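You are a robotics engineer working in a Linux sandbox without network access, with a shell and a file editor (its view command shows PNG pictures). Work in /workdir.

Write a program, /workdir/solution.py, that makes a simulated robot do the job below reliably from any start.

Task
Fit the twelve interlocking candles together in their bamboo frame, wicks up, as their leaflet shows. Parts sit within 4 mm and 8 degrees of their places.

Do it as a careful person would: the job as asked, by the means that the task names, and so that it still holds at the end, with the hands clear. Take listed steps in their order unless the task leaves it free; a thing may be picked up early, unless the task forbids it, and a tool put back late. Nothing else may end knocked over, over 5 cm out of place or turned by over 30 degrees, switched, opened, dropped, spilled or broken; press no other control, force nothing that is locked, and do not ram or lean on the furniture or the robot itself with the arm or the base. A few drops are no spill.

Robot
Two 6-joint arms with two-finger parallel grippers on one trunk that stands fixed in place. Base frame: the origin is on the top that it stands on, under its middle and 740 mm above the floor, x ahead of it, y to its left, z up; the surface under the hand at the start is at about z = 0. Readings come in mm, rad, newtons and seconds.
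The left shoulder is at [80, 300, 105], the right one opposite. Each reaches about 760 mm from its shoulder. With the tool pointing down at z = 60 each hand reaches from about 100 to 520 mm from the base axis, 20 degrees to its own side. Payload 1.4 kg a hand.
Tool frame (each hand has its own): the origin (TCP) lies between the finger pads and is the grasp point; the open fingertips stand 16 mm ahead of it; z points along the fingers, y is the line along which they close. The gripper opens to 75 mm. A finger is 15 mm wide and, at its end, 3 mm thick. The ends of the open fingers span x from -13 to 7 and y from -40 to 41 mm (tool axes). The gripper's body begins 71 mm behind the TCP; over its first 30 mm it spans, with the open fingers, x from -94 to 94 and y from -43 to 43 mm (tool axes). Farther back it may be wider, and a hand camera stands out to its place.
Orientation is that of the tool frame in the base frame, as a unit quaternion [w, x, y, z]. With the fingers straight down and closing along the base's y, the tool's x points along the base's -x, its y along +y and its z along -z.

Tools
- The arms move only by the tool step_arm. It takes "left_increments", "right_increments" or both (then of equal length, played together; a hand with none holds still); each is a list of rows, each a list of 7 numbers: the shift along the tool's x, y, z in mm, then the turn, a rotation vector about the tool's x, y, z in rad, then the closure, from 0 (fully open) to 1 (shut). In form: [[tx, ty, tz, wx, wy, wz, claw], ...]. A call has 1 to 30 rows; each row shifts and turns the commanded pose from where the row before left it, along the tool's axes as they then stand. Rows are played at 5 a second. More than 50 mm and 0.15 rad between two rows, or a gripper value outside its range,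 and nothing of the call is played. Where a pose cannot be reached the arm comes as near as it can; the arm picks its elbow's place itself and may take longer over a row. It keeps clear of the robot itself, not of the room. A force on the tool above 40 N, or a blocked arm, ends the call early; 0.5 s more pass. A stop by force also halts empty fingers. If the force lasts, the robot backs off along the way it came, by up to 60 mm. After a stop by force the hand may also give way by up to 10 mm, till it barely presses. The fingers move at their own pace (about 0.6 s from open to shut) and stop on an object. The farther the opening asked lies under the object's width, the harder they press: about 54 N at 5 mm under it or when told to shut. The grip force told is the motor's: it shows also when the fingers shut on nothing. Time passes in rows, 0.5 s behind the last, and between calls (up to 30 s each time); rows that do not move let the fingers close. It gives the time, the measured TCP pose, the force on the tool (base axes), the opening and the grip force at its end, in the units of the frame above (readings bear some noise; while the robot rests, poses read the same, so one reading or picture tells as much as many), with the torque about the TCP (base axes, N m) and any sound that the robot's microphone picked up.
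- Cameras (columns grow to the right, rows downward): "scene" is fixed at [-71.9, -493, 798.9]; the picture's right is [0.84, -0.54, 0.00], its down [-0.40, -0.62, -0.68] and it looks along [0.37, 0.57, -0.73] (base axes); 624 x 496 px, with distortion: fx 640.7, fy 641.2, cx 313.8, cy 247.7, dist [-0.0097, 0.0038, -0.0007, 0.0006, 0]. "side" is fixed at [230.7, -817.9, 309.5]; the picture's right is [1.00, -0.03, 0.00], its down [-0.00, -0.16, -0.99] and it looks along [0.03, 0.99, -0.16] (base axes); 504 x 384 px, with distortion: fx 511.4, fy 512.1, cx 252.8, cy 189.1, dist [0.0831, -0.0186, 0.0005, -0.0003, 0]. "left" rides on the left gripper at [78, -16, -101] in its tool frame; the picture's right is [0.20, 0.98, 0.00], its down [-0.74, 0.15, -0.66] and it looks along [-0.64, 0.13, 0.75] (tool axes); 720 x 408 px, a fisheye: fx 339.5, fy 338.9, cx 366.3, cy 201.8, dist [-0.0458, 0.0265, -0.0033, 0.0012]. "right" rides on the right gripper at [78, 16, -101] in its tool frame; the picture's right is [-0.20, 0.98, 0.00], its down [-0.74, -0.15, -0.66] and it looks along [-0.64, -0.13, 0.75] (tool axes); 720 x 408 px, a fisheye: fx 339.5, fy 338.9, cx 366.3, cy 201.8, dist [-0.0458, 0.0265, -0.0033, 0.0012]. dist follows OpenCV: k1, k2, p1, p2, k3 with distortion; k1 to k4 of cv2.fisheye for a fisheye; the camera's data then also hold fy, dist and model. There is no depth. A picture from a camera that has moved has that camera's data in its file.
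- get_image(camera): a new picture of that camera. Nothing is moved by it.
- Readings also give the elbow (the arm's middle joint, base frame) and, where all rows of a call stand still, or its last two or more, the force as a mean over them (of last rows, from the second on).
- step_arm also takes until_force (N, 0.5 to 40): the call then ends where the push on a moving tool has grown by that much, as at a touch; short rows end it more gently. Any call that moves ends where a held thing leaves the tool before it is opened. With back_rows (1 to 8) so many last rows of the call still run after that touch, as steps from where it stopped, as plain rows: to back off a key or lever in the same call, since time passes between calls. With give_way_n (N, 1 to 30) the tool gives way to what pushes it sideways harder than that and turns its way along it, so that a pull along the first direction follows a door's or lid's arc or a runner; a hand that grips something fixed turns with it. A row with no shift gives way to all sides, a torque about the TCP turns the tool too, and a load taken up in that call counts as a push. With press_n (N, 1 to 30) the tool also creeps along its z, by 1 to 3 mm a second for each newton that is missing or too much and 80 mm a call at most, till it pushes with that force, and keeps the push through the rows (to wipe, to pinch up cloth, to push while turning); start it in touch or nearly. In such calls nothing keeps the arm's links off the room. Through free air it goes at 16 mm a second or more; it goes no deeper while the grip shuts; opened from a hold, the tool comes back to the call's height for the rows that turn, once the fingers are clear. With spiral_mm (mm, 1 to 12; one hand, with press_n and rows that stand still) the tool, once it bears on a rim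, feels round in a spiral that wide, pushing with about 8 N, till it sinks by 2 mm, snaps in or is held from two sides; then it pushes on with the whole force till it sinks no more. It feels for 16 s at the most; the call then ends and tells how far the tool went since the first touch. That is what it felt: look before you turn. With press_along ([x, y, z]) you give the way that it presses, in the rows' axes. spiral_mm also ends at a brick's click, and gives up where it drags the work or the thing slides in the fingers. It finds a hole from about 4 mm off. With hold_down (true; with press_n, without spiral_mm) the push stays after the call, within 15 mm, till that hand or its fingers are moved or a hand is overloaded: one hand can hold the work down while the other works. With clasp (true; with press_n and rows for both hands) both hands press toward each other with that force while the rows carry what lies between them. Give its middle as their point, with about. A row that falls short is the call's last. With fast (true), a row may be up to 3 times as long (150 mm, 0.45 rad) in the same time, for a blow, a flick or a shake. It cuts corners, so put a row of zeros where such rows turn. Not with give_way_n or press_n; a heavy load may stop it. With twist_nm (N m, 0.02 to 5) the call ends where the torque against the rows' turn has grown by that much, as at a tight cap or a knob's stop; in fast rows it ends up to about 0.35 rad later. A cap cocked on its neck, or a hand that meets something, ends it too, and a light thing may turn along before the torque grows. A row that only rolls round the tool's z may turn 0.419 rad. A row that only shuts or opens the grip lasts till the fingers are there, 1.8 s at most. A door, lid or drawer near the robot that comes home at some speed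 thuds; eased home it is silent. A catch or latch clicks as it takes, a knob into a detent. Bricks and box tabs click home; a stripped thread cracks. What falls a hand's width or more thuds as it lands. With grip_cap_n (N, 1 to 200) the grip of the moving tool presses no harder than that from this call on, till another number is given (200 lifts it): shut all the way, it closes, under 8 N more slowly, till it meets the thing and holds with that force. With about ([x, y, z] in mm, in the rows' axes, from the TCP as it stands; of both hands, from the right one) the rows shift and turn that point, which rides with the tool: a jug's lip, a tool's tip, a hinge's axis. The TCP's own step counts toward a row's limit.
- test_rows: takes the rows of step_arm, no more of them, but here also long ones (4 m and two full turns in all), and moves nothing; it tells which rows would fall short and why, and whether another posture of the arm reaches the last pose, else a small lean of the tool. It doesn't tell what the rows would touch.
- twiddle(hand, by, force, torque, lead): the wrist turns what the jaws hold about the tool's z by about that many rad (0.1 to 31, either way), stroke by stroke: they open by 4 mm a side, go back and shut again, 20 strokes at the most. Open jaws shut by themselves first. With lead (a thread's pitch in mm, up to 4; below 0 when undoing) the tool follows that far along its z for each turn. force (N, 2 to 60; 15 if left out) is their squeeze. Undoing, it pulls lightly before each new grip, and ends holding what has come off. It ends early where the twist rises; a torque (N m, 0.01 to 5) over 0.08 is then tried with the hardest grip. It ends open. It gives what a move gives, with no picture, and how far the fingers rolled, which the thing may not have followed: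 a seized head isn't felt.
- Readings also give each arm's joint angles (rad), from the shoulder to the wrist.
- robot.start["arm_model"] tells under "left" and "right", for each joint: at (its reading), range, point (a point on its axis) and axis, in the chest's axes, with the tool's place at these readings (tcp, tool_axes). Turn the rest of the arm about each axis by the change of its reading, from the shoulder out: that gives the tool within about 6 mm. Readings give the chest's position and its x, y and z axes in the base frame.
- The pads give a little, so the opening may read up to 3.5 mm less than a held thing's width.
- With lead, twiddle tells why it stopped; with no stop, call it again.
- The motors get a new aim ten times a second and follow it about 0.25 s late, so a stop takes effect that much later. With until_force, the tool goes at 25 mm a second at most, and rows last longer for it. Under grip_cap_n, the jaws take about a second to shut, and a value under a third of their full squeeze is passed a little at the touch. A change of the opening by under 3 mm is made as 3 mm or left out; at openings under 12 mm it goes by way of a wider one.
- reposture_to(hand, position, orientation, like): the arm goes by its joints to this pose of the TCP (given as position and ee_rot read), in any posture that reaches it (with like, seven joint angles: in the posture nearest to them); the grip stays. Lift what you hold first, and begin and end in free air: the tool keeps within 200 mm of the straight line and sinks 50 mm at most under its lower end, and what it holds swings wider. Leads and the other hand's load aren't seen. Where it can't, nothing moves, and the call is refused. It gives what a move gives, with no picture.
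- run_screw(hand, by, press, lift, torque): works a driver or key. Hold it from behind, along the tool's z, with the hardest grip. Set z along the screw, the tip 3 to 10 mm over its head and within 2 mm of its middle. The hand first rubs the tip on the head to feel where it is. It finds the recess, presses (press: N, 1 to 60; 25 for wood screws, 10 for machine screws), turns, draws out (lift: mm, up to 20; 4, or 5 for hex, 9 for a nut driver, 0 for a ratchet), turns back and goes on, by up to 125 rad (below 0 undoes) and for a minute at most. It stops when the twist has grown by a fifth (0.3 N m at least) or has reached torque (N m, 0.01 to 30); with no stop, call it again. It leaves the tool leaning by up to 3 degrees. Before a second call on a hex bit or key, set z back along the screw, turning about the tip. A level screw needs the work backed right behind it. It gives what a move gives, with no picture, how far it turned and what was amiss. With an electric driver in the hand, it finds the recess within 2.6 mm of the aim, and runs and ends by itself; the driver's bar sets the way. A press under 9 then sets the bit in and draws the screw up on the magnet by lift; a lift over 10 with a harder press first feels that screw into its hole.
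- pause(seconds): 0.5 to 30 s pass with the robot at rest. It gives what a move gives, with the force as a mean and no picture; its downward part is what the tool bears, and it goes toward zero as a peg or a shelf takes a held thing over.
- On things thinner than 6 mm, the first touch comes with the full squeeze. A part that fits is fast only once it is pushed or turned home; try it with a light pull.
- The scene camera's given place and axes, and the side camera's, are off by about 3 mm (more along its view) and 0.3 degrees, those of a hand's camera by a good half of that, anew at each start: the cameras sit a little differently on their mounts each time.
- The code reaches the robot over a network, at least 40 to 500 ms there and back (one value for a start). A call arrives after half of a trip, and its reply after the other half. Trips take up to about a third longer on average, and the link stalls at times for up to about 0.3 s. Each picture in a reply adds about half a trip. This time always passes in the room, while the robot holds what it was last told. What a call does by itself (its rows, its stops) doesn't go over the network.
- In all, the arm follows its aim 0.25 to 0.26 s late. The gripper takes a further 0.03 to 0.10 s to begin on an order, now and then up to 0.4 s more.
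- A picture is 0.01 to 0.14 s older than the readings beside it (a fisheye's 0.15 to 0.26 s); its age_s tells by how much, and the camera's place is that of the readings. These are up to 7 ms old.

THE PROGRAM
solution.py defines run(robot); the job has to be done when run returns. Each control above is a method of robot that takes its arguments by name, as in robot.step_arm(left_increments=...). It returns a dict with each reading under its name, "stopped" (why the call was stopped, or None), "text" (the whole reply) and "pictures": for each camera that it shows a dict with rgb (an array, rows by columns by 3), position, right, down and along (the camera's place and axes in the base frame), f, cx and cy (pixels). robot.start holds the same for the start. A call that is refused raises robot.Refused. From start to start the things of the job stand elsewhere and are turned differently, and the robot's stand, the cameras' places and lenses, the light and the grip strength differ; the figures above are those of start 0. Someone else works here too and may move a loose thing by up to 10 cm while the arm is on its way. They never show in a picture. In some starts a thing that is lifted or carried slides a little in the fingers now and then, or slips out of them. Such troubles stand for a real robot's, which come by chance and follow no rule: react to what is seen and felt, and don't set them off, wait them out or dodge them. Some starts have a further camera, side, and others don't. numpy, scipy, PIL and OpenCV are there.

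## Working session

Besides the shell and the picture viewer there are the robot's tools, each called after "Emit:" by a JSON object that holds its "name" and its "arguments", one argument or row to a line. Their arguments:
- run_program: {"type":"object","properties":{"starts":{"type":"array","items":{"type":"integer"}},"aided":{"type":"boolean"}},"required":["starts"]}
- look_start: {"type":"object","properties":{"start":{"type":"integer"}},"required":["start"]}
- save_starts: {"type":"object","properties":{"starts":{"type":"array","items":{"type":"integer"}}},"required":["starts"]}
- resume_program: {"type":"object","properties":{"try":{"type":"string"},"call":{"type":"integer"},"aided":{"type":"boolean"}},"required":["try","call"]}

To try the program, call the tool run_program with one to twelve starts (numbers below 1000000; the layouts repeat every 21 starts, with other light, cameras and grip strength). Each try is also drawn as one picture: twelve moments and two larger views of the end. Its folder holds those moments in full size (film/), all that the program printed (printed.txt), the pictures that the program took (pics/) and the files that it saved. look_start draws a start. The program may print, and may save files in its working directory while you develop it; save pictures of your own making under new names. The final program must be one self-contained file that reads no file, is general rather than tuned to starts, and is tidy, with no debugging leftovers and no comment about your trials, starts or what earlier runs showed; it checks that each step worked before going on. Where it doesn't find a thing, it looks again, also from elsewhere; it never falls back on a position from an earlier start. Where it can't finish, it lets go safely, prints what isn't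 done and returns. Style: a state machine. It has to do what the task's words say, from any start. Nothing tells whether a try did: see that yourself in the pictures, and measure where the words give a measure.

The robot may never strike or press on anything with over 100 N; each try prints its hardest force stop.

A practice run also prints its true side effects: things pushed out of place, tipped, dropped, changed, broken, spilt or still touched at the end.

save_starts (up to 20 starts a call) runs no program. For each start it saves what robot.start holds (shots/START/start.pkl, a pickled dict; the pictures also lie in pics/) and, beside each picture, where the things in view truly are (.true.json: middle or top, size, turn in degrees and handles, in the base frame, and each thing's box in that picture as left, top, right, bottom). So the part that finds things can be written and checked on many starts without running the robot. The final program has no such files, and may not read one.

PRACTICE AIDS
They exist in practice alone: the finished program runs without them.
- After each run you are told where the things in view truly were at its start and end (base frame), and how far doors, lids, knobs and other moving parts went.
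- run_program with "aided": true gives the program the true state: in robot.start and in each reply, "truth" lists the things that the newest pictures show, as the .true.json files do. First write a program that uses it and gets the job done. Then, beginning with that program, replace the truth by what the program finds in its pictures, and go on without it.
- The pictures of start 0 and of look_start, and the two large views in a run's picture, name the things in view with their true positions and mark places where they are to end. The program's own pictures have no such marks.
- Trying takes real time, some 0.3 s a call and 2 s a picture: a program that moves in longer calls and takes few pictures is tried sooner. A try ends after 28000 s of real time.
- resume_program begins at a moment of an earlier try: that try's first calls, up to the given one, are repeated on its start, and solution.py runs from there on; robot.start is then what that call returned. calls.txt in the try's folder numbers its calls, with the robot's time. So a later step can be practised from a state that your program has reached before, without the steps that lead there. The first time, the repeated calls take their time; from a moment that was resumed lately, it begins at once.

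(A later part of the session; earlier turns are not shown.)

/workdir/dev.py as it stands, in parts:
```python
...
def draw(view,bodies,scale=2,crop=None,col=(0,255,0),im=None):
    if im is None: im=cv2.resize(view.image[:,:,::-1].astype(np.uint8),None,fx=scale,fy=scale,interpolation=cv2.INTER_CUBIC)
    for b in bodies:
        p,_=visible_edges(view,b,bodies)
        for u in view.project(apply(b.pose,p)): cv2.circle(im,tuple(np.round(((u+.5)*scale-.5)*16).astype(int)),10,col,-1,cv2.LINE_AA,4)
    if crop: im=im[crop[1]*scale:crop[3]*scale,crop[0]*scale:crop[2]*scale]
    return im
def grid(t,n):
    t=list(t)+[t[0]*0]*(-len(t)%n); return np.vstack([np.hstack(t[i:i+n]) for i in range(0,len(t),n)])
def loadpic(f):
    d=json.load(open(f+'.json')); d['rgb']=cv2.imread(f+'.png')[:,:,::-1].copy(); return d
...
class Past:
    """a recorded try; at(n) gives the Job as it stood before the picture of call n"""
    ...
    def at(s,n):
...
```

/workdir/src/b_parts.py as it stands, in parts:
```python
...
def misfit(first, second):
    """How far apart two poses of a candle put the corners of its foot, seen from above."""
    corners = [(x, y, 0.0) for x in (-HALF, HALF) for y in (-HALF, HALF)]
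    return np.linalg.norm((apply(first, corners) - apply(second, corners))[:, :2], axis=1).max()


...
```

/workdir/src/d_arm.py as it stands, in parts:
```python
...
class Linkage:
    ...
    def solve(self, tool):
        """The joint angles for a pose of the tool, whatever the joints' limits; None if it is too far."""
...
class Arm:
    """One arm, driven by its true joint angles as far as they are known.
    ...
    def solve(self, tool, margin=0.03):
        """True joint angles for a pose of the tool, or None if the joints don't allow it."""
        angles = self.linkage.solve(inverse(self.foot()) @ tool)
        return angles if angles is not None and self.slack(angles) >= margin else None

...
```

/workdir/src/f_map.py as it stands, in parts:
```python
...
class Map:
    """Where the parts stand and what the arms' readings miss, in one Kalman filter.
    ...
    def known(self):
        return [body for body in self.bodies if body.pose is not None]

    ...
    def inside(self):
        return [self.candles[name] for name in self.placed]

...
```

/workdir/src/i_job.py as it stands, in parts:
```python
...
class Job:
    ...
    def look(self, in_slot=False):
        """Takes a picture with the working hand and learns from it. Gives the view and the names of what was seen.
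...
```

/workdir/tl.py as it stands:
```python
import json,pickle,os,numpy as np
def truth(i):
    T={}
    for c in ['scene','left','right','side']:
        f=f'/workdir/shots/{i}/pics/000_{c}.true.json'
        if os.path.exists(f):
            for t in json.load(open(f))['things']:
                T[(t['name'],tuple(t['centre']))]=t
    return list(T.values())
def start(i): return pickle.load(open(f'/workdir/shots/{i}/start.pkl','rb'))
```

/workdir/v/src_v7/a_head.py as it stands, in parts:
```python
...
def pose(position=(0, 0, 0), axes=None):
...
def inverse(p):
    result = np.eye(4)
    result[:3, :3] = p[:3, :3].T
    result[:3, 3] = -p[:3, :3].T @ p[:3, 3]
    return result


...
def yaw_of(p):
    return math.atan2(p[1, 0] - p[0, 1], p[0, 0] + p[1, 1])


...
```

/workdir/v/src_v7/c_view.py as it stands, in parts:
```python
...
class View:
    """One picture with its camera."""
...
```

```bash
cd /workdir; sed -n 1,260p src/i_job.py
```

```text
# ---------------------------------------------------------------- the job

# Joint readings from which the hand cameras see the whole table.
SURVEY = {
    "left": [(0.85, 0.55, 1.1, 1.45, 2.2, -1.6), (0.75, -0.15, 2.15, 1.45, 2.3, -1.8),
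             (0.3, 0.05, 1.75, 1.45, 2.2, -1.65), (0.25, 0.05, 1.8, 1.45, 2.05, -1.0),
             (-0.1, 0.15, 1.7, 1.45, 0.85, 1.25), (0.85, 0.3, 1.5, 1.45, 0.8, 0.75)],
    "right": [(0.6, 0.35, 1.3, 1.45, 1.0, 1.0), (0.25, 0.05, 1.6, 1.45, 1.1, 1.2),
              (0.2, -0.15, 1.9, 1.45, 0.95, 1.7), (-0.15, 0.1, 1.4, 1.45, 1.15, 1.75)],
}
SEARCH_POINTS = level_grid((150, 300, 450), (-120, 40, 200, 360), HEIGHT / 2).reshape(-1, 3)
ENTRY_HEIGHTS = HEIGHT + np.r_[np.arange(2.5, -3, -0.7), -4, -5.5, -7]
WALL_HEIGHT = FRAME_HEIGHT - FRAME_FLOOR
RECOVERIES = 40


def steps(start, end, size):
    """Even steps of at most this size that lead from the start to the end."""
    return np.linspace(start, end, 2 + int(abs(end - start) / size))[1:]


class GiveUp(Exception):
    """The job can't be finished."""


class Job:
    """The state machine: each state is a method that returns the next state.

    When all goes well: survey, then for each candle choose, approach, grip, carry, align, insert, release and
    check, and at last inspect and finish. The other states put right what these find amiss.

    hold is the pose of the plan's candle in the tool's axes, while the hand has it. doubted are the placed
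    candles that have to be looked at again."""

    def __init__(self, robot):
        self.robot = robot
        self.arms = [Arm(robot, side) for side in PARKED]
        self.world = Map(self.arms)
        self.planner = self.plan = self.candle = self.hold = self.failure = None
        self.table_views, self.footprints, self.last_seen = [], {}, {}
        self.tries, self.felt_heights, self.doubted = collections.Counter(), {}, []

    def run(self):
        state = self.survey
        while state and self.tries["recover"] <= RECOVERIES + 5:
            try:
                state = self.recover() if self.has_dropped() else state()
            except GiveUp as reason:
                self.failure = self.failure or str(reason)
                state = self.abandon
            except Exception as trouble:
                print(f"A step ended early: {trouble!r}")
                state = self.recover
        self.report()

    def report(self):
        missing = [name for name in ORDER if name not in self.world.placed]
        if missing:
            print(f"Not done ({self.failure}). Not in the frame: {', '.join(missing)}.")
        else:
            print("All twelve candles stand in the frame.")

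    # ------------------------------------------------------------ helpers

    def count(self, what, limit):
        """Counts a try at something for the present candle, and gives up beyond the limit."""
        self.tries[what, self.candle] += 1
        if self.tries[what, self.candle] > limit:
            raise GiveUp(f"too many tries to {what} the {self.candle.name} candle")
        return self.tries[what, self.candle]

    def has_dropped(self):
        return self.hold is not None and self.arm.width < GRIP_WIDTH / 2

    def picture(self, arm):
        reply = self.robot.get_image(camera=arm.side)
        return arm.view_of(reply["pictures"][arm.side])

    def look(self, in_slot=False):
        """Takes a picture with the working hand and learns from it. Gives the view and the names of what was seen.

        With in_slot, the present candle is taken to be about its place in the frame, and is left for the caller."""
        arm, view = self.arm, self.picture(self.arm)
        tool, held = view.pose @ inverse(arm.lens), []
        if self.hold is not None:
            hold = find_held(view, self.candle, tool, self.hold)
            if hold is not None:
                self.hold, held = hold, [self.candle.name]
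        aside = inverse(tool) @ self.world.seat(self.candle) if in_slot else self.hold
        return view, held + self.world.absorb(arm, arm.measured, view, [] if aside is None else [self.candle.at(aside)])

    def sighting(self, view, candle):
        """The pose in which the view shows the candle in or over its place, unless the fingers felt that empty."""
        return self.world.sighting(view, candle) if self.felt_heights.get(candle, 0.0) > -2.2 else None

    def shows_frame(self, view):
        """Whether the view, past the candle in hand, shows the frame and the candles in it where the map has them."""
        held = self.candle.at(view.pose @ inverse(self.arm.lens) @ self.hold)
        share = agreement(view, [self.world.frame, *self.world.inside()], [held, *self.world.outside()])
        return share > 0.68 - 0.04 * self.tries["find the frame for", self.candle]

    def go(self, angles, opening):
        """Takes the working arm to these joint angles by a clear way."""
        load = None if self.hold is None else apply(self.hold, self.candle.shape.points[::8])
        way = self.planner.route(self.arm, angles, opening, load)
        if way is None:
            raise Stopped("no clear way")
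        self.arm.settle(way, opening if self.hold is None else None)

    def hover(self, tool, height):
        """Brings the tool from close by to rest at this height over a pose."""
        self.arm.settle([self.arm.reach(raised(tool, height))])

    def rise(self, by):
        self.arm.glide(self.arm.tool(), steps(0, by, 8))

    def use(self, arm):
        """Makes this arm the working one, and parks the other."""
        if arm is not self.arm and np.abs(self.arm.angles() - PARKED[self.arm.side]).max() > 0.15:
            self.go(PARKED[self.arm.side], APPROACH_OPENING)
        self.arm = arm

    def look_round(self, point, count, in_slot=False):
        """Looks at the point from up to so many sides. Yields each view with the names of what was seen."""
        arms = [self.arm] + [arm for arm in self.arms if arm is not self.arm and self.hold is None]
        for arm, angles in itertools.islice(self.planner.lookouts(point, arms), count):
            self.use(arm)
            self.go(angles, FULL_OPENING)
            yield self.look(in_slot)

    def map_room(self):
        """Maps what is in the way, anew whenever a part was found for the first time."""
        new = {body: body.at(body.pose) for body in self.world.known() if body not in self.footprints}
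        if new or self.planner is None:
            self.footprints.update(new)
            self.planner = Planner(self.world, Room(self.table_views, self.footprints.values(), self.arms))

    def lose(self, body, near, tumbled=False):
        self.last_seen[body] = np.r_[near[:2], HEIGHT / 2]
        body.pose, body.told_from, body.tumbled = None, math.inf, tumbled

    def note_failure(self):
        if self.plan:
            self.planner.failed.add(self.plan[:3])

    def pinch(self, tool, height):
        """Goes down from this height to the pose and shuts the fingers. Tells whether they hold the candle."""
        arm, opening = self.arm, self.arm.width
        if arm.glide(tool, steps(height, 0, 3 if self.candle.tumbled else 6)) < 5:
            arm.set_opening(0)
            if -4 < arm.width - GRIP_WIDTH < 2 + 0.3 * abs(self.plan.pinch.lean):
                self.hold, self.candle.pose = between_pads(inverse(arm.tool()) @ self.candle.pose), None
                return True
            arm.set_opening(opening)
        arm.glide(tool, steps(0, height, 8))
        return False

    def entry_tool(self):
        return self.world.entry(self.candle) @ inverse(self.hold)

    def is_held_up(self, tool, heights, above, beside):
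        """Glides down through the heights. Tells whether the tool ends by more than this above or beside its aim."""
        return self.arm.glide(tool, heights) > above or np.linalg.norm((self.arm.tool() - tool)[:2, 3]) > beside

    def push_home(self, start, height):
        """Takes the candle in hand, which is hooked into the others at this height, and them with it to their seats."""
        seat = self.world.seat(self.candle, 1.0)
        way = [nudged(start, share * difference(seat, start)) for share in steps(0, 1, 1.5 / misfit(seat, start))]
        self.arm.follow([raised(where, height) @ inverse(self.hold) for where in way])
        for other in self.world.inside():
            self.world.attach(other, seat @ inverse(start) @ other.pose, 3.0, 3 * DEG)

    def is_seated(self, candle, where):
        """Whether a candle that is seen at this pose stands on the frame's floor.

        A dark one merges with the gaps round it and looks higher than it is, so the fingertips have the last word."""
        rise, tilt = (13.0, 7 * DEG) if self.felt_heights.get(candle, math.inf) < 2.8 else (2.2, 4 * DEG)
        return where[2, 3] < FRAME_FLOOR + rise and tilt_of(where) < tilt

    def judge(self, view, where, expected=True):
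        """The state that follows when the view shows the present candle at this pose in or over its place.

        One that wasn't expected there has to be felt as well."""
        if self.is_seated(self.candle, where) and (expected or self.candle in self.felt_heights):
            self.world.admit(view, self.candle, where)
            self.doubted = self.world.inside() if len(self.world.placed) == len(ORDER) else self.doubted
            return self.choose
        self.count("seat", 8)
        self.candle.pose, self.plan = where, self.planner.reach_in(self.candle, self.plan)
        self.candle.tumbled = False
        if self.plan is None:
            raise GiveUp(f"no hand reaches the {self.candle.name} candle in the frame")
        self.use(self.plan.arm)
        if self.candle not in self.felt_heights:
            return self.press if where[2, 3] < FRAME_FLOOR + 9 else self.regrip
        top = apply(where, HEIGHT * UP)
        level = FRAME_FLOOR + HEIGHT + self.felt_heights.pop(self.candle)
        self.candle.pose = pose(view.on_level(view.project(top), level)[0] - top) @ where
        return self.regrip

    # ------------------------------------------------------------ states

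    def survey(self):
        """Looks over the whole table, and maps the parts and what else is in the way."""
        for arm in self.arms:
            arm.calibrate(self.robot.start["pictures"][arm.side])
        shots = []
        for arm in self.arms[::-1]:
            with contextlib.suppress(Stopped):
                arm.move([PARKED[arm.side]], opening=0)
        for arm in self.arms:
            for angles in [*SURVEY[arm.side], PARKED[arm.side]]:
                with contextlib.suppress(Stopped):
                    arm.settle([np.array(angles)])
                    if angles is not PARKED[arm.side]:
                        shots.append((arm, arm.measured, self.picture(arm)))
        for _ in range(2):
            self.world.covariance *= 2
            for shot in shots:
                self.world.absorb(*shot)
        self.table_views, frame = [view for _, _, view in shots], self.world.frame
        if frame.pose is not None and sum(grain_side(view, frame) for view in self.table_views) < 0:
            frame.pose = frame.pose @ turn("z", math.pi)
        return self.choose

    def choose(self):
        """Takes up a lost or tumbled candle, or else the leaflet's next, and plans the hand and the grip for it."""
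        self.map_room()
        due = [self.world.candles[name] for name in ORDER if name not in self.world.placed]
        if self.failure or not (due or self.doubted):
            return self.finish
        astray = [candle for candle in due if candle.pose is None] + [candle for candle in due if candle.tumbled]
        if self.doubted and not astray and self.world.frame.pose is not None:
            return self.inspect
        self.candle, self.plan = (astray + due + self.doubted)[0], None
        self.count("take", 20)
        if self.candle.pose is None or self.world.frame.pose is None:
            return self.search
        plan = self.planner.choose(self.candle, self.arm)
        if plan is None:
            self.count("plan for", 3)
            self.planner.failed.clear()
            self.lose(self.candle, self.candle.middle(), self.candle.tumbled)
            return self.search
        self.use(plan.arm)
        self.candle, self.plan = plan.candle, plan
        return self.approach

    def search(self):
        """Looks for the frame or the candle: round where it was last seen, then all over the table."""
        body = self.candle if self.world.frame.pose is not None else self.world.frame
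        self.count("find", 12)
        near = self.last_seen.get(body, SEARCH_POINTS.mean(axis=0))
        points = sorted(SEARCH_POINTS, key=lambda point: np.linalg.norm(point - near))
        views, guesses = collections.deque(maxlen=3), collections.deque(maxlen=3)
        for point, count in [(near, 4)] + [(point, 2) for point in points]:
            for view, _ in self.look_round(point, count):
```

```bash
cd /workdir; sed -n 261,520p src/i_job.py
```

```text
                if body is self.candle and body.pose is None:
                    where = self.sighting(view, body)
                    if where is not None:
                        return self.judge(view, where, expected=False)
                    views.append(view)
                    guesses.append(list(self.world.guesses(view, body, self.planner.room.open)))
                    if len(views) > 1:
                        self.world.adopt_tumbled(views, body, sum(guesses, []))
                if body.pose is not None:
                    return self.choose if self.hold is None else self.carry
        raise GiveUp(f"the {body.name} part is not to be found")

    def approach(self):
        """Brings the open hand over the candle, and makes sure that it is there, turned as believed, and free."""
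        arm, candle, grip, opening = self.arm, self.candle, self.plan.grip, self.plan.pinch.opening
        self.go(arm.reach(raised(candle.pose @ grip, PICK_RISE)), opening)
        candle.told_from = math.inf
        for _ in range(3):
            if candle.name not in self.look()[1]:
                self.note_failure()
                self.lose(candle, (arm.tool() @ inverse(grip))[:3, 3], candle.tumbled or self.count("see", 12) > 1)
                return self.choose
            off = misfit(arm.tool() @ inverse(grip), raised(candle.pose, PICK_RISE))
            if off > 15 or self.planner.pick_merit(arm, candle.pose @ grip, self.world.others(candle), opening) < -2.5:
                break
            self.hover(candle.pose @ grip, PICK_RISE)
            if off < (3 if candle.tumbled else 5):
                return self.grip
        return self.choose

    def grip(self):
        """Pinches the candle and lifts it."""
        tool = self.candle.pose @ self.plan.grip
        if not self.pinch(tool, PICK_RISE):
            if self.count("pinch", 12) % 2 == 0:
                self.note_failure()
            return self.choose
        self.arm.glide(tool, steps(0, PICK_RISE, 8))
        return self.carry

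    def carry(self):
        """Takes the candle to over its place in the frame, or to over the spot on the table."""
        if self.plan.spot is None:
            self.go(self.arm.reach(raised(self.entry_tool(), ARRIVAL_RISE), 0.05), GRIP_WIDTH)
            return self.align
        self.go(self.arm.reach(raised(self.plan.spot @ self.plan.grip, PICK_RISE)), GRIP_WIDTH)
        return self.set_down

    def align(self):
        """Holds the candle exactly over its place, by what the hand's camera shows of both."""
        arm, candle = self.arm, self.candle
        for attempt in range(5):
            view, seen = self.look()
            if not self.shows_frame(view):
                self.count("find the frame for", 6)
                for body in [self.world.frame, *self.world.inside()]:
                    self.lose(body, body.middle())
                return self.search
            tool = self.entry_tool()
            if candle.name not in seen or self.planner.insertion_merit(arm, tool, self.world.known()) < -2.5:
                self.note_failure()
                return self.put_aside
            off = misfit(arm.tool() @ self.hold, tool @ self.hold)
            if off > 15:
                self.count("follow the frame with", 6)
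                return self.carry
            self.hover(tool, SLOT_RISE)
            if off < 2.5 and attempt:
                break
        if misfit(arm.tool() @ self.hold, tool @ self.hold) > 0.8:
            self.hover(tool, SLOT_RISE)
        return self.insert

    def insert(self):
        """Lowers the candle between its neighbours, then clear of the frame's wall as far as the fingers can follow."""
        arm, candle, tool = self.arm, self.candle, self.entry_tool()
        height = WALL_HEIGHT + 7
        if (self.is_held_up(tool, ENTRY_HEIGHTS, 2.5, 2.8)
                or self.is_held_up(tool, steps(ENTRY_HEIGHTS[-1], height, 2.5), 3.2, 3.5)):
            return self.back_out
        if misfit(self.world.place(candle), self.world.seat(candle)) > 5:
            self.push_home(tool @ self.hold, height)
        for inward in np.array([1.0, 2.0, 2.8]) + 0.5 * min(self.tries["seat", candle], 3):
            tool = self.world.seat(candle, inward) @ inverse(self.hold)
            last = self.planner.release_rise(arm, tool, self.world.known())
            past_wall = max(last, WALL_HEIGHT - 5)
            if arm.glide(tool, steps(height, past_wall, 2.5)) < 3:
                if last < past_wall:
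                    arm.glide(tool, steps(past_wall, last, 3))
                return self.release
            height = past_wall + 9
            arm.glide(tool, [height])
        return self.back_out

    def back_out(self):
        """Lifts a candle that doesn't go down, to aim it afresh; if that doesn't help, to take it in another way."""
        tool = self.arm.tool()
        height = (tool @ self.hold)[2, 3] - FRAME_FLOOR
        self.arm.glide(tool, steps(0, ARRIVAL_RISE - height, 5))
        self.world.allow_for_jostling()
        self.doubted = self.world.inside()
        if self.count("insert", 12) % 3 == 0:
            self.note_failure()
            return self.put_aside
        self.hover(tool, ARRIVAL_RISE - height)
        return self.align

    def release(self):
        """Lets the candle go in the frame, and rises to where the camera shows it."""
        arm, tool = self.arm, self.world.seat(self.candle) @ inverse(self.hold)
        self.hold = None
        self.felt_heights.pop(self.candle, None)
        arm.set_opening(RELEASE_OPENING)
        self.rise(tool[2, 3] + SLOT_RISE - arm.tool()[2, 3])
        self.world.allow_for_jostling()
        arm.settle([arm.reach(raised(tool, SLOT_RISE))], APPROACH_OPENING + 10)
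        return self.check

    def check(self):
        """Makes sure that the candle has gone all the way down in its place, and that the others are in theirs."""
        middle = self.world.seat(self.candle)[:3, 3] + HEIGHT * UP
        self.lose(self.candle, middle, tumbled=True)
        for view, seen in itertools.chain([self.look(in_slot=True)], self.look_round(middle, 2, in_slot=True)):
            where = self.sighting(view, self.candle)
            if where is not None:
                self.doubted += [other for other in self.world.inside() if other.name not in seen
                                 and shows_whole(view, other, [self.candle.at(where)])
                                 and self.sighting(view, other) is None]
                return self.judge(view, where)
        self.doubted = self.world.inside()
        return self.choose

    def press(self):
        """Pushes down a candle that seems high, with a fingertip on each side of its wick, and feels its height."""
        arm, candle, place = self.arm, self.candle, self.world.place(self.candle)
        tool = place @ self.plan.grip
        tool[:3, 3] += apply(place, HEIGHT * UP) - apply(tool, (1, 0, FINGER_TIP))
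        self.go(arm.reach(raised(tool, PICK_RISE)), 12.0)
        for start, end in ((PICK_RISE, 8), (8, 2), (2, -4)):
            heights = np.r_[steps(start, end + 6, 5), steps(end + 6, end, 1.5), end]
            self.felt_heights[candle] = end + arm.glide(tool, heights)
            if self.felt_heights[candle] > end + 7:
                break
        arm.glide(tool, steps(end, PICK_RISE, 8))
        self.world.allow_for_jostling()
        arm.settle([arm.reach(raised(tool, PICK_RISE))], APPROACH_OPENING + 10)
        return self.check

    def regrip(self):
        """Takes hold again of a candle that has stayed up in its place."""
        arm, where = self.arm, self.candle.pose
        tool = flat_pose(*self.candle.middle()[:2], yaw_of(where), FRAME_FLOOR) @ self.plan.grip
        least = self.planner.release_rise(arm, tool, self.world.others(self.candle))
        tool = raised(tool, max(where[2, 3] - FRAME_FLOOR, least))
        self.go(arm.reach(raised(tool, PICK_RISE)), APPROACH_OPENING)
        return self.back_out if self.pinch(tool, PICK_RISE) else self.press

    def put_aside(self):
        """Plans to stand the candle in hand on the table."""
        plan = self.planner.put_aside(self.plan, self.hold, self.arm.tool()[:3, 3])
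        if plan is None:
            raise GiveUp(f"no room to set the {self.candle.name} candle down")
        self.count("put aside", 8)
        self.plan = plan
        return self.carry

    def set_down(self):
        """Lets the candle go on a free spot, to take it again in a better way."""
        arm, candle, plan = self.arm, self.candle, self.plan
        unsure = candle.name not in self.look()[1] and not plan.pinch.lean
        tool, load = plan.spot @ plan.grip, apply(self.hold, candle.shape.points)
        lowest = apply(tool, load)[:, 2].min()
        slack = self.planner.slack(arm, arm.reach(raised(tool, 3 - lowest)), plan.release_opening, self.world.known(),
                                   load[::8])
        if slack < -2.5 or tilt_of(tool @ self.hold @ inverse(plan.spot)) > (abs(plan.pinch.lean) + 10) * DEG:
            return self.put_aside
        stages = steps(PICK_RISE, 13 - lowest, 6), np.array([8, 4, 2, 0, -1]) - lowest
        if any(arm.glide(tool, heights) > 7 for heights in stages):
            arm.glide(tool, steps(15, PICK_RISE + 20, 8))
            return self.put_aside
        where, self.hold = candle.at(arm.tool() @ self.hold), None
        self.lose(candle, where.middle(), tumbled=plan.tips_over or unsure)
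        if not candle.tumbled:
            self.world.put(candle, flat_pose(*where.middle()[:2], yaw_of(where.pose)), 5.0, 4 * DEG)
        arm.set_opening(plan.release_opening)
        arm.glide(tool, steps(0, PICK_RISE, 8))
        return self.choose

    def recover(self):
        """After a step that ended early: feels whether the candle is still in the hand, gets clear and goes on."""
        arm = self.arm
        self.tries["recover"] += 1
        with contextlib.suppress(Stopped):
            arm.play_rows([arm.command] * 3)
        if self.has_dropped():
            print(f"The {self.candle.name} candle has slipped out of the hand.")
            self.lose(self.candle, arm.tool()[:3, 3], tumbled=True)
            self.hold = None
        else:
            self.note_failure()
        if self.tries["recover"] > RECOVERIES:
            raise GiveUp("too many steps ended early")
        if self.world.frame.pose is not None and self.world.frame.distance(arm.tool()[:3, 3]) < 120:
            self.doubted = self.world.inside()
        with contextlib.suppress(Stopped):
            self.rise(max(0.0, 90 - arm.tool()[2, 3]))
        self.world.allow_for_jostling()
        return self.choose if self.hold is None else self.put_aside

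    def inspect(self):
        """Looks at the doubted candles from several sides, and takes up again those that aren't seen to be seated."""
        sights = dict.fromkeys(self.doubted)
        for view, _ in self.look_round(np.mean([candle.middle() for candle in sights], axis=0), 4):
            for candle in list(sights):
                where = self.sighting(view, candle)
                if where is not None:
                    sights[candle] = (view, where)
                    if self.is_seated(candle, where):
                        del sights[candle]
            if not sights:
                break
        self.doubted = []
        for self.candle in sights:
            self.count("inspect", 4)
            self.world.placed.remove(self.candle.name)
            self.lose(self.candle, self.candle.middle(), tumbled=True)
        self.plan = None
        return self.judge(*sights[self.candle]) if sights.get(self.candle) else self.choose

    def abandon(self):
        """Gets rid of a candle that is still in the hand: on a free spot, or else on whatever is under it."""
        self.tries["abandon"] += 1
        if self.hold is not None and self.tries["abandon"] == 1:
            return self.put_aside
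        if self.hold is not None:
            tool = self.arm.tool()
            for depth in np.arange(8, tool[2, 3], 8):
                if self.arm.glide(tool, [4 - depth, -depth]) > 4:
                    break
            self.hold = None
            self.arm.set_opening(APPROACH_OPENING)
            self.rise(PICK_RISE)
        return self.finish

    def finish(self):
        """Takes the hand away from the work."""
        self.plan = None
        self.go(PARKED[self.arm.side], APPROACH_OPENING)
        return None


def run(robot):
    Job(robot).run()
```

```bash
cd /workdir; cat dev.py dbg.py mk.sh drop.py drop2.py; head -5 dropdbg2.py; cat t57.py; cat t51.py; ls runs | tail -40
```

```text
import glob,pickle,json,sys
for f in sorted(glob.glob('/workdir/src/[a-y]_*.py')): exec(compile(open(f).read(),f,'exec'))
wrap=lambda a:(a+math.pi)%(2*math.pi)-math.pi
from tl import truth,start
np.set_printoptions(precision=2,suppress=True,linewidth=170)
SH={n:CandleShape(s) for n,s in CANDLES.items()}; SH['frame']=FrameShape()
def true_bodies(tr):
    out={}
    for t in tr:
        n=t['name'].split()[0]; n='frame' if n=='bamboo' else n
        if n in SH and ('candle' in t['name']):
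            P=flat_pose(*t['centre'][:2],t['yaw']*DEG,t['centre'][2]-(13 if n=='frame' else 17))
            out[n]=Body(n,SH[n],P@pose(np.r_[-SH[n].box.mean(0)[:2],0]))
    return out
def draw(view,bodies,scale=2,crop=None,col=(0,255,0),im=None):
    if im is None: im=cv2.resize(view.image[:,:,::-1].astype(np.uint8),None,fx=scale,fy=scale,interpolation=cv2.INTER_CUBIC)
    for b in bodies:
        p,_=visible_edges(view,b,bodies)
        for u in view.project(apply(b.pose,p)): cv2.circle(im,tuple(np.round(((u+.5)*scale-.5)*16).astype(int)),10,col,-1,cv2.LINE_AA,4)
    if crop: im=im[crop[1]*scale:crop[3]*scale,crop[0]*scale:crop[2]*scale]
    return im
def grid(t,n):
    t=list(t)+[t[0]*0]*(-len(t)%n); return np.vstack([np.hstack(t[i:i+n]) for i in range(0,len(t),n)])
def loadpic(f):
    d=json.load(open(f+'.json')); d['rgb']=cv2.imread(f+'.png')[:,:,::-1].copy(); return d
def loadlog(run):
    d=sorted(glob.glob(f'/workdir/runs/{run}*'),key=len)[0]; L=pickle.load(open(d+'/log.pkl','rb'))
    for n,k,r,t in L:
        for p in r.get('pictures',{}).values(): p['rgb']=cv2.imdecode(p['rgb'],1)
    return L
class Fake:
    def __init__(s,st): s.start=st
def replay(run):
    """yields (arm, picture, tag, reply) for each hand picture, with the arms' readings kept up"""
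    L=loadlog(run); s=L[0][2]; AR={c:Arm(Fake(s),c) for c in ('left','right')}
    for c,A in AR.items(): A.calibrate(s['pictures'][c])
    for n,k,r,t in L[1:]:
        for c,A in AR.items():
            if c+'_position' in r: A.read(r)
            if n=='get_image' and c in r['pictures']: yield A,r['pictures'][c],t,r
def against_truth(M,B):
    """rigid planar alignment of the map to the truth; per-body errors"""
    ks=[b for b in M.known() if b.name in B]; P=np.array([b.pose[:2,3] for b in ks]); Q=np.array([B[b.name].pose[:2,3] for b in ks])
    ok=np.linalg.norm(P-Q-np.median(P-Q,0),axis=1)<30
    p=P-P[ok].mean(0); q=Q-Q[ok].mean(0); a=np.arctan2(np.cross(p[ok],q[ok]).sum(),(p[ok]*q[ok]).sum()); R=rotation((0,0,a))[:2,:2]
    E={b.name:(np.linalg.norm(R@pp-qq),wrap((yaw_of(b.pose)+a-yaw_of(B[b.name].pose))*(2 if b.name=='frame' else 1))/DEG/(2 if b.name=='frame' else 1)) for b,pp,qq in zip(ks,p,q)}
    return a/DEG,(Q[ok]-P[ok]).mean(0),E
def surveyed(i):
    bp,vp,er=pickle.load(open('v/map%d.pkl'%i,'rb')); V=[];AR=[]
    for (A,p,t,r),P in zip(replay('007_start%d'%i),vp):
        v=A.view_of(p); v.pose=P; V.append(v)
        if A not in AR: AR.append(A)
    M=Map(AR)
    for b,P in zip(M.bodies,bp): b.pose=P
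    for A,e in zip(AR,er): A.errors=e
    return M,V
def room_picture(R,M):
    im=cv2.applyColorMap(np.clip(R.heights*.8+40*(R.heights>0),0,255).astype(np.uint8),cv2.COLORMAP_JET)[::-1,::-1]; im=cv2.resize(im,None,fx=2,fy=2,interpolation=0)
    for b in M.known():
        P=apply(b.pose,b.shape.points)
        for p in P: im[int((TABLE_XS[-1]-p[0])/2),int((TABLE_YS[-1]-p[1])/2)]=255
    return im
class Past:
    """a recorded try; at(n) gives the Job as it stood before the picture of call n"""
    def __init__(s,run):
        s.dir=sorted(glob.glob(f'/workdir/runs/{run}*'),key=len)[0]; s.L=pickle.load(open(s.dir+'/log.pkl','rb')); s.snaps=pickle.load(open(s.dir+'/snaps.pkl','rb'))
        s.start=s.reply(0); s.Refused=Exception
    def reply(s,n):
        r=dict(s.L[n][2]); r['pictures']={c:dict(p,rgb=cv2.imdecode(p['rgb'],1)) for c,p in r.get('pictures',{}).items()}; return r
    def get_image(s,camera): return s.reply(s.n)
    def truth(s,n): return true_bodies(s.L[n][2]['truth'])
    def at(s,n):
        s.n=n; d=pickle.loads(pickle.dumps(s.snaps[n]))
        if not hasattr(s,'J'): s.J=Job(s)
        J=s.J; W=J.world
        for b,P,t in zip(W.bodies,d['poses'],d['told']): b.pose=P; b.told_from=t
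        for b,t in zip(W.bodies,d.get('tumbled',[False]*13)): b.tumbled=t
        W.placed=d['placed']; W.covariance=d['cov']
        for A,v in zip(J.arms,d['arms']): vars(A).update(v)
        J.hold=d['hold']; J.candle=W.candles.get(d['candle']); J.arm=next(A for A in J.arms if A.side==d['arm'])
        return J
    def shown(s,n,scale=2,crop=(160,0,580,330)):
        J=s.at(n); a,k=s.snaps[n].get('args',((),{})); v,seen=J.look(*a,**k); B=J.world.known()
        if J.hold is not None: B=B+[J.candle.at(v.pose@inverse(J.arm.lens)@J.hold)]
        im=draw(v,B,scale,crop).copy(); cv2.putText(im,'%d %s'%(n,s.L[n][3]),(5,20),0,.6,(255,255,255),2); return im
import time as _time, traceback as _tb, copy as _copy
np.set_printoptions(precision=2,suppress=True,linewidth=200)
_out=open('trace.txt','w')
def _snap(J):
    W=J.world
    return dict(poses=[b.pose for b in W.bodies],told=[b.told_from for b in W.bodies],tumbled=[b.tumbled for b in W.bodies],placed=list(W.placed),cov=W.covariance.copy(),
      arms=[{k:_copy.copy(v) for k,v in vars(A).items() if k not in('robot','linkage') and not callable(v)} for A in J.arms],hold=J.hold,candle=J.candle and J.candle.name,arm=J.arm and J.arm.side)
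_ODD=[]
def _instrument(J,robot):
    t0=_time.process_time(); w0=_time.time()
    def P(*a): print('[%d|%d|%.0f]'%(len(robot.log)-1,robot.pics,_time.process_time()-t0),*a,flush=True,file=_out)
    def state(n):
        f=getattr(J,n)
        def g(*a,**k):
            robot.tag=n; s=''
            if n in 'search back_out press regrip put_aside recover abandon inspect'.split(): _ODD.append('%s:%s@%d'%(n[:5],J.candle and J.candle.name[:3],len(robot.log)-1))
            try: r=f(*a,**k)
            except (Stopped,GiveUp) as e: P(n,'RAISED',repr(e)[:200]); raise
            if n in('choose','put_aside') and J.plan and r and r.__name__ in('approach','carry'): s='%s %s %s %s at %s'%(J.candle.name,J.plan.arm.side,tuple(J.plan.pinch),'IN' if J.plan.spot is None else 'detour to %s tilt %.0f'%(J.plan.spot[:2,3].round(),tilt_of(J.plan.spot)/DEG),None if J.candle.pose is None else J.candle.pose[:2,3].round())
            if n=='search' and J.candle.pose is not None:
                t=[x for x in robot.log[-1][2].get('truth',[]) if x['name'].startswith(J.candle.name)]
                s='%s at %s tilt %.0f tumbled %s | true %s'%(J.candle.name,J.candle.middle().round(),tilt_of(J.candle.pose)/DEG,J.candle.tumbled,t and (t[0]['centre'],t[0]['tilt'])); _ODD[-1]='s:%s=%.0f/%s@%d'%(J.candle.name[:3],tilt_of(J.candle.pose)/DEG,t and t[0]['tilt'],len(robot.log)-1)
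            if n in('grip','insert','recover','carry'): s='width %.1f'%J.arm.width
            if n=='press': s='felt %.1f'%J.felt_heights[J.candle]; _ODD[-1]='p:%s=%.1f'%(J.candle.name[:3],J.felt_heights[J.candle])
            P(n,'->',r and r.__name__,s); return r
        g.__name__=n; setattr(J,n,g)
    src=[n for n in vars(Job) if not n.startswith('_')]
    for n in src[src.index('survey'):]: state(n)
    look=J.look
    def lk(*a,**k):
        robot.snaps[len(robot.log)]=dict(_snap(J),args=(a,k)); h=J.hold; t=J.arm.tool()
        r=look(*a,**k); s=''
        if h is not None:
            d=difference(J.hold,h); s='hold change %s %s'%(d[:3],d[3:]/DEG)
            if np.abs(d[:3]).max()>4 or np.abs(d[3:]).max()>5*DEG: _ODD.append('slide@%d'%(len(robot.log)-1))
            if J.plan.spot is None and J.world.frame.pose is not None:
                tg=J.world.entry(J.candle); d=difference(J.arm.tool()@J.hold,tg); e=difference(tg,J.world.seat(J.candle)); s+=' off %s %s entry %s'%(d[:3],d[3:]/DEG,np.r_[e[:2],e[5]/DEG])
        d=difference(J.arm.tool(),t)
        P('   look',' '.join(n[:3] for n in r[1]),'shift',d[:3].round(1),s); return r
    J.look=lk
    judge=J.judge
    def jd(v,w,**k):
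        d=inverse(J.world.seat(J.candle))@w; P('   judge',J.candle.name,d[:3,3],'tilt %.1f yaw %.1f'%(tilt_of(d)/DEG,yaw_of(d)/DEG)); return judge(v,w,**k)
    J.judge=jd
    for A in J.arms:
        def wrap_(A=A,rise=A.glide,settle=A.settle):
            def rs(t,h,*a,**k):
                r=rise(t,h,*a,**k); P('     glide to %.1f'%h[-1],difference(A.tool(),raised(t,h[-1]))[:3],'F',np.array(robot.log[-1][2][A.side+'_ft_force'])); return r
            def st(way,*a,**k):
                settle(way,*a,**k)
                if J.planner: P('     settle',len(way),difference(A.tool(),A.tool(way[-1]))[:3])
            A.glide,A.settle=rs,st
        wrap_()
def run(robot):
    robot=Recorder(robot); J=Job(robot); globals().get('_meddle',lambda J:0)(J); _instrument(J,robot); w0=_time.time()
    try: J.run()
    except Exception: _tb.print_exc(file=_out); print('CRASH',_tb.format_exc().splitlines()[-1])
    finally:
        robot.save(); _out.close(); print('real %.0f placed %d |'%(_time.time()-w0,len(J.world.placed)),' '.join(_ODD)[:700])
#!/bin/bash
# mk.sh exp.py : library parts + recorder + experiment -> solution.py
cat src/[a-y]_*.py rec.py $1 > solution.py; python3 -m py_compile solution.py
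def _meddle(J):
    rng=np.random.default_rng(int(J.robot.start['pictures']['left']['rgb'].sum())); carry=J.carry; done=set()
    def carry2():
        if J.plan.spot is None and J.candle not in done:
            done.add(J.candle); A=J.arm
            if rng.uniform()<0.5:
                a=A.tool(); b=raised(J.entry_tool(),ARRIVAL_RISE); load=apply(J.hold,J.candle.shape.points[::8])
                for k in range(200):
                    t=a.copy(); t[:3,3]+=rng.uniform(0.2,1)*(b-a)[:3,3]; t[2,3]=rng.uniform(75,120); w=rng.uniform(0,6.3)
                    q=A.solve(nudged(t,np.r_[0,0,0,np.array([np.cos(w),np.sin(w),0])*rng.uniform(20,55)*DEG]),0.05)
                    if q is not None and J.planner.slack(A,q,75,J.world.known(),load)>10:
                        J.go(q,GRIP_WIDTH); A.play_rows([A.command]*4,75); A.set_opening(0); return J.recover
        return carry()
    J.carry=carry2
_meddle1=_meddle
def _meddle(J):
    rng=np.random.default_rng(int(J.robot.start['pictures']['right']['rgb'].sum())); carry=J.carry; done=set()
    def carry3():
        W=J.world
        if J.plan.spot is None and J.candle not in done and W.frame.pose is not None:
            done.add(J.candle)
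            if rng.uniform()<0.2:
                F=W.frame.pose; rest=[b for b in W.known() if b.name in CANDLES and b.name not in W.placed]
                for k in range(300):
                    w=rng.uniform(0,6.3); d=rng.uniform(30,100); G=nudged(F,(d*np.cos(w),d*np.sin(w),0,0,0,rng.uniform(-20,20)*DEG)); f=W.frame.at(G); pts=apply(G,f.shape.points[::4])
                    if all(b.distance(pts).min()>8 and f.distance(b.middle())>10 for b in rest) and J.planner.room.distance(pts).min()>10 and J.arm.solve(raised(G@inverse(F)@J.entry_tool(),ARRIVAL_RISE),0.05) is not None:
                        for b in W.inside()+[W.frame]: b.pose=G@inverse(F)@b.pose
                        _ODD.append('FRAME%.0f@%d'%(d,len(J.robot.log)-1)); break
        return carry()
    J.carry=carry3; _meddle1(J)
def _meddle(J):
    rng=np.random.default_rng(int(J.robot.start['pictures']['left']['rgb'].sum())); carry=J.carry; done=set()
    def carry2():
        if J.plan.spot is None and J.candle not in done:
            done.add(J.candle); A=J.arm
# the failed try's pictures, with the map of the repeat (022): is the pushed block found?
from dev import *
import time
P=Past('022_start116'); nominal=inverse(Arm(P,'left').reading)@View(P.start['pictures']['left']).pose
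true=true_bodies([dict(name='bamboo candle',centre=[208,160,13],yaw=-86)]+[dict(name=k+' candle',centre=[x,y,31],yaw=w) for k,(x,y,w) in zip(ORDER,[(210,209,-84),(219,174,-84),(219,143,-80),(225,113,-79),(178,212,-87),(180,182,-87)])])
for k in (227,229,231,235,237,239,242,244,246,249,251,253):
  for lost in (0,1):
    J=P.at(169); W=J.world; A=J.arm; pic=loadpic('runs/021_start116/pics/%d_left'%k); A.reading=View(pic).pose@inverse(nominal); A.measured=A.linkage.solve(A.reading); A.play*=0; W.heading=yaw_of(W.frame.pose)
    if k>227: J.hold=hold
    P.get_image=lambda camera: dict(pictures=dict(left=pic))
    if lost:
        for b in W.inside()+[W.frame]: b.pose=None
    t=time.time(); v,seen=J.look(); hold=J.hold if k==227 else hold
    if W.frame.pose is None: print(k,lost,'no frame %.1fs'%(time.time()-t)); continue
    e=[misfit(inverse(W.frame.pose)@c.pose,inverse(true['frame'].pose)@true[c.name].pose) for c in W.inside()]
    print(k,lost,' '.join(s[:3] for s in seen),'err',np.round(e),'shows',J.shows_frame(v),'%.1fs'%(time.time()-t))
# replays a logged try through the present solution.py and compares the commands
import sys,pickle,glob,os,cv2,numpy as np,time
d='/workdir/runs/'+sys.argv[1]; L=pickle.load(open(d+'/log.pkl','rb')); src=open('/workdir/solution.py').read(); os.makedirs('/tmp/rp'+sys.argv[1],exist_ok=True); os.chdir('/tmp/rp'+sys.argv[1])
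class Diverged(BaseException): pass
class Rob:
    Refused=type('Refused',(Exception,),{}); n=0; worst=0
    def reply(s):
        r=dict(L[s.n][2]); r['pictures']={c:dict(p,rgb=cv2.imdecode(p['rgb'],1)) for c,p in r.get('pictures',{}).items()}; return r
    def __getattr__(s,name):
        def f(**k):
            s.n+=1; m,kk=L[s.n][:2]
            if m!=name or k.keys()!=kk.keys(): raise Diverged(s.n,name,m)
            if name=='step_arm':
                a,b=(np.array(list(x.values())[0]) for x in (k,kk))
                if a.shape!=b.shape or np.abs(a-b).max()>0.05: raise Diverged(s.n,L[s.n][3],a.shape,b.shape,a.shape==b.shape and np.abs(a-b).max())
                s.worst=max(s.worst,np.abs(a-b).max())
            return s.reply()
        return f
R=Rob(); R.start=R.reply(); G={}; exec(compile(src,'solution.py','exec'),G)
try: G['run'](R); print(sys.argv[1],'same through',R.n,'of',len(L)-1,'worst',R.worst)
except Diverged as e: print(sys.argv[1],'DIVERGED',e)
016_start10
016_start3
016_start7
017_start42
017_start44
017_start45
017_start50
017_start52
017_start54
017_start55
017_start57
018_start43
018_start46
018_start47
018_start48
018_start53
018_start58
019_start43
019_start46
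019_start47
019_start48
019_start53
019_start58
020_start105
020_start106
020_start107
020_start108
020_start109
020_start110
020_start111
021_start112
021_start113
021_start114
021_start115
021_start116
021_start117
021_start118
022_start116
023_start116
024_start116
```

```bash
cd /workdir; export OMP_NUM_THREADS=1 OPENBLAS_NUM_THREADS=1; python3 t57.py; cat rec.py; cat ed.py
```

```text
227 0 gre ora blu red bla fra err [25. 23. 21. 18. 25. 25.] shows False 2.1s
227 1 no frame 1.7s
229 0 gre ora blu red bla fra err [25. 23. 21. 18. 25. 25.] shows False 3.2s
229 1 no frame 3.0s
231 0 gre fra err [4. 0. 2. 1. 1. 1.] shows True 4.1s
231 1 no frame 5.2s
235 0 gre whi ora bro red fra err [25. 30. 21. 18. 25. 25.] shows False 3.0s
235 1 gre ora bro red fra err [12. 11. 17. 21. 12. 12.] shows True 2.9s
237 0 gre ora blu bro bla fra err [0. 2. 4. 1. 1. 1.] shows True 2.0s
237 1 no frame 2.9s
239 0 gre red bla fra err [3. 4. 5. 3. 4. 3.] shows True 1.6s
239 1 gre red bla fra err [3. 3. 5. 3. 4. 3.] shows True 1.4s
242 0 gre ora bla fra err [4. 1. 1. 1. 6. 1.] shows True 2.0s
242 1 gre ora bla fra err [4. 1. 1. 1. 6. 1.] shows True 1.8s
244 0 gre ora blu bro fra err [4. 1. 1. 1. 6. 8.] shows True 1.8s
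244 1 gre ora blu bro fra err [4. 1. 1. 1. 6. 8.] shows True 1.6s
246 0 gre bla fra err [6. 5. 6. 9. 6. 5.] shows False 2.4s
246 1 gre bla fra err [6. 5. 6. 8. 5. 5.] shows True 2.2s
249 0 gre blu bla fra err [5. 1. 1. 1. 7. 1.] shows True 2.1s
249 1 gre blu bla fra err [6. 1. 1. 1. 7. 1.] shows True 1.9s
251 0 gre ora blu bro red fra err [3. 3. 5. 1. 1. 1.] shows True 2.0s
251 1 gre ora blu bro red fra err [3. 3. 5. 1. 1. 1.] shows True 1.8s
253 0 gre ora blu bla err [25. 23. 21. 18. 25. 25.] shows False 1.5s
253 1 no frame 1.3s

import pickle as _pickle
class Recorder:
    def __init__(s,robot):
        s._r=robot; s.start=robot.start; s.Refused=robot.Refused; s.log=[('start',{},s.pack(robot.start),'')]; s.tag=''; s.snaps={}; s.pics=0
    def pack(s,r):
        r=dict(r)
        if 'pictures' in r: r['pictures']={c:{a:(cv2.imencode('.png',b)[1] if a=='rgb' else b) for a,b in p.items()} for c,p in r['pictures'].items()}
        return r
    def __getattr__(s,n):
        def f(**k):
            r=getattr(s._r,n)(**k); s.log.append((n,k,s.pack(r),s.tag)); s.pics+=n=='get_image'; return r
        return f
    def save(s):
        _pickle.dump(s.log,open('log.pkl','wb')); _pickle.dump(s.snaps,open('snaps.pkl','wb'))
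def sub(f,a,b,n=1):
    s=open(f).read(); assert s.count(a)>=1,(f,a); assert n!=1 or s.count(a)==1,(f,a,s.count(a)); open(f,'w').write(s.replace(a,b))
def span(f,a,b,new):
    s=open(f).read(); i=s.index(a); j=s.index(b,i); open(f,'w').write(s[:i]+new+s[j:])
```

```bash
cd /workdir; export OMP_NUM_THREADS=1 OPENBLAS_NUM_THREADS=1; cat > t58.py <<'E'
from dev import *
P=Past('022_start116'); nominal=inverse(Arm(P,'left').reading)@View(P.start['pictures']['left']).pose
ims=[]
for k,lost in ((227,1),(235,1),(237,0),(229,1)):
    J=P.at(169); W=J.world; A=J.arm; pic=loadpic('runs/021_start116/pics/%d_left'%k); A.reading=View(pic).pose@inverse(nominal); A.measured=A.linkage.solve(A.reading); A.play*=0; W.heading=yaw_of(W.frame.pose)
    if k>227: J.hold=hold
    P.get_image=lambda camera: dict(pictures=dict(left=pic))
    if lost:
        for b in W.inside()+[W.frame]: b.pose=None
    v,seen=J.look(); hold=J.hold if k==227 else hold
    ims.append(draw(v,W.known()+[J.candle.at(v.pose@inverse(A.lens)@J.hold)],2,(160,0,580,330)))
cv2.imwrite('v/a.png',grid(ims,2))
E
python3 t58.py
```

```text
(no output)
```

View /workdir/v/a.png

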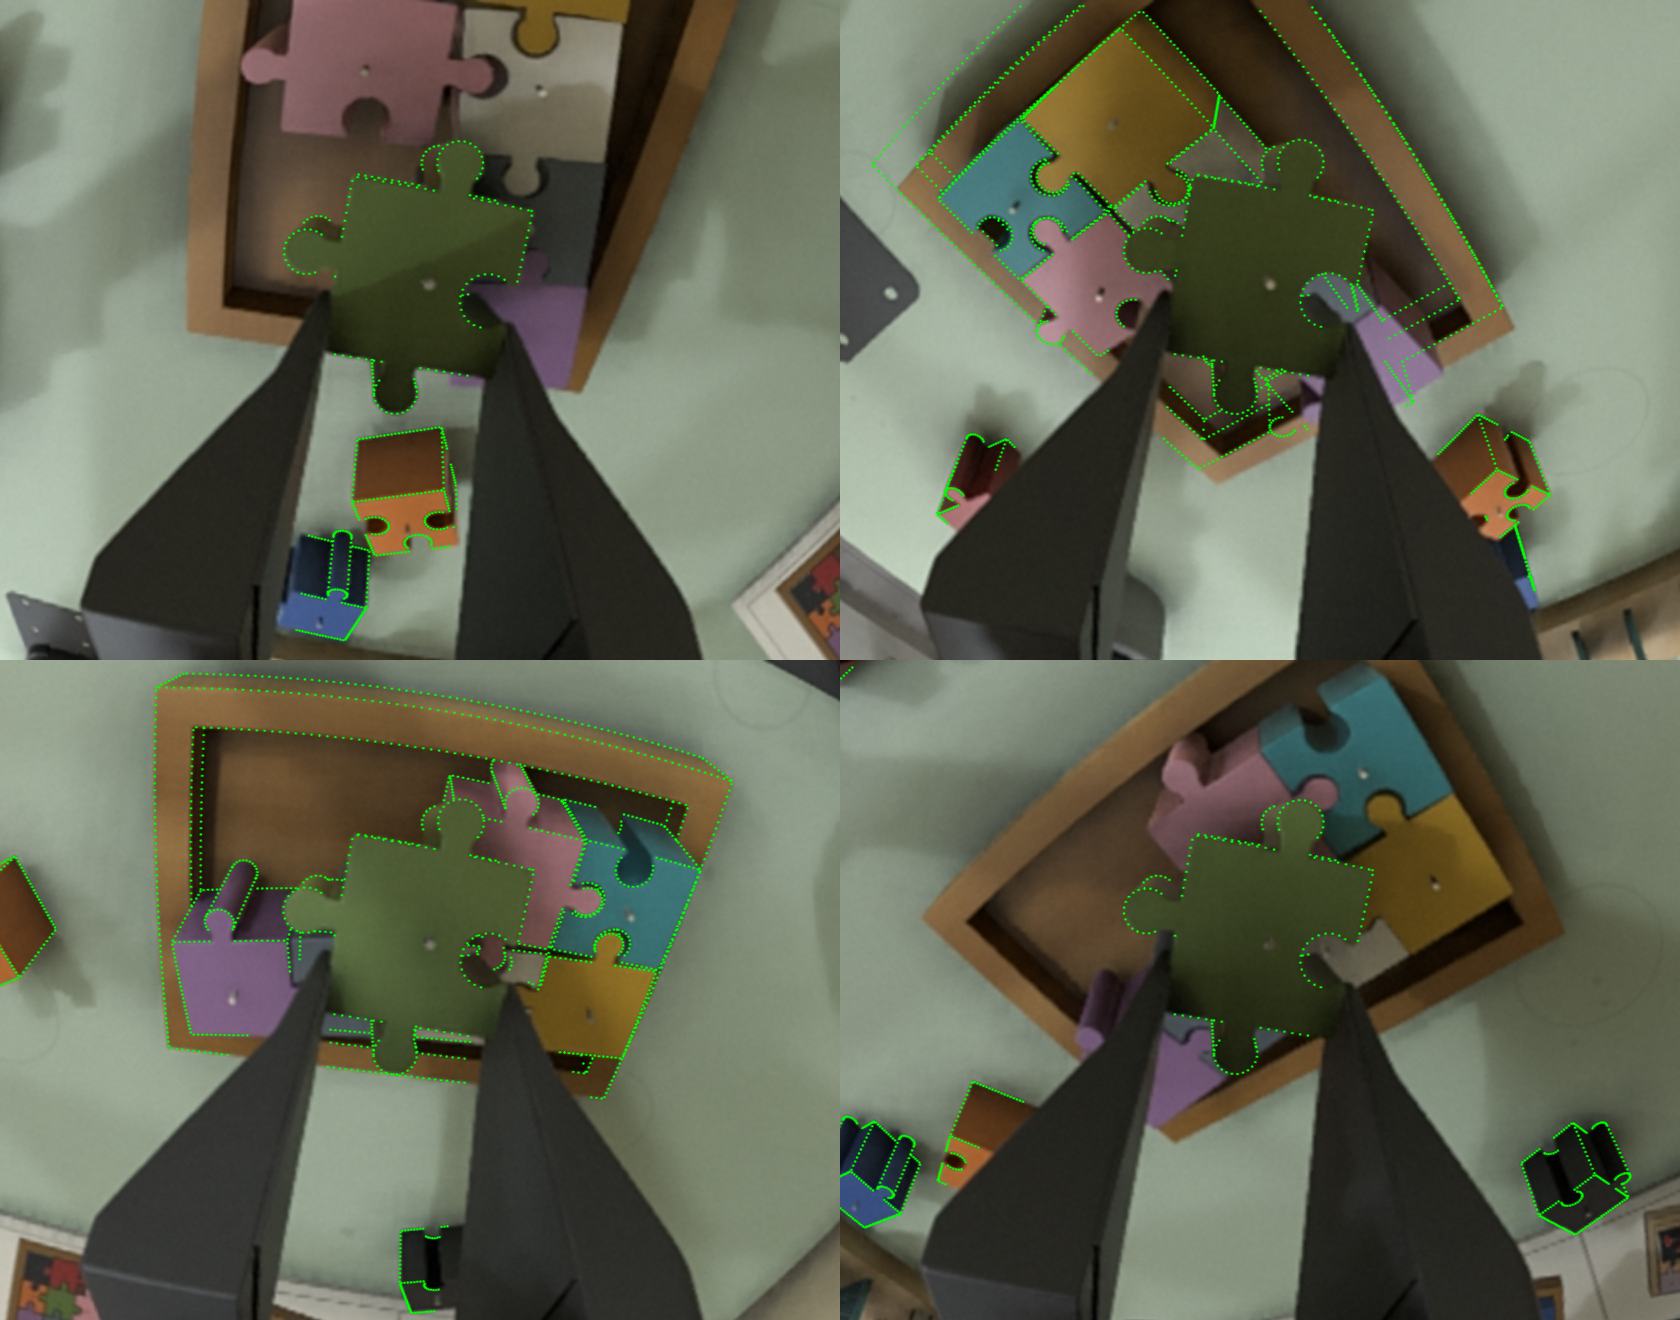

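```bash
cd /workdir; export OMP_NUM_THREADS=1 OPENBLAS_NUM_THREADS=1; cat > t59.py <<'E'
# does the pushed-block trigger fire on undisturbed looks?
from dev import *
import time
for run in sys.argv[1:]:
    P=Past(run); calls=[]; shares=[]
    orig=Map.find_frame
    for n in sorted(P.snaps):
        if not P.snaps[n]['placed']: continue
        J=P.at(n); W=J.world
        if W.frame.pose is None: continue
        W.heading=yaw_of(W.frame.pose); hit=[]
        def ff(view,others,loose):
            before=[c.pose for c in W.inside()]; t=time.time(); r=orig(W,view,others,loose)
            hit.append((r is not None,max(misfit(a,c.pose) for a,c in zip(before,W.inside())),time.time()-t,sys._getframe(1).f_code.co_name)); return r
        W.find_frame=ff
        a,k=P.snaps[n].get('args',((),{})); v,seen=J.look(*a,**k)
        shares.append(1)
        for h in hit:
            calls.append(h)
            if h[1]>0.01: print(run,n,P.L[n][3],len(W.placed),'found',h[0],'moved %.1f'%h[1],h[3],flush=True)
    print(run,'looks',len(shares),'find_frame calls',len(calls),'from absorb',sum(h[3]=='absorb' for h in calls),'found',sum(h[0] for h in calls),'time %.0f'%sum(h[2] for h in calls),flush=True)
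E
(python3 t59.py 017_start42 017_start44 017_start45 017_start50 022_start116 > v/o1.txt 2>&1 &) ; python3 t59.py 017_start52 017_start54 017_start55 017_start57 > v/o2.txt 2>&1; sleep 45; cat v/o1.txt v/o2.txt
```

```text
017_start42 looks 55 find_frame calls 7 from absorb 1 found 0 time 4
017_start44 looks 50 find_frame calls 9 from absorb 1 found 0 time 4
017_start45 looks 65 find_frame calls 9 from absorb 3 found 0 time 8
017_start50 looks 51 find_frame calls 5 from absorb 1 found 0 time 4
017_start52 looks 58 find_frame calls 3 from absorb 1 found 0 time 3
017_start54 looks 57 find_frame calls 10 from absorb 2 found 0 time 9
017_start55 looks 56 find_frame calls 8 from absorb 1 found 0 time 5
017_start57 looks 59 find_frame calls 9 from absorb 2 found 0 time 6
```

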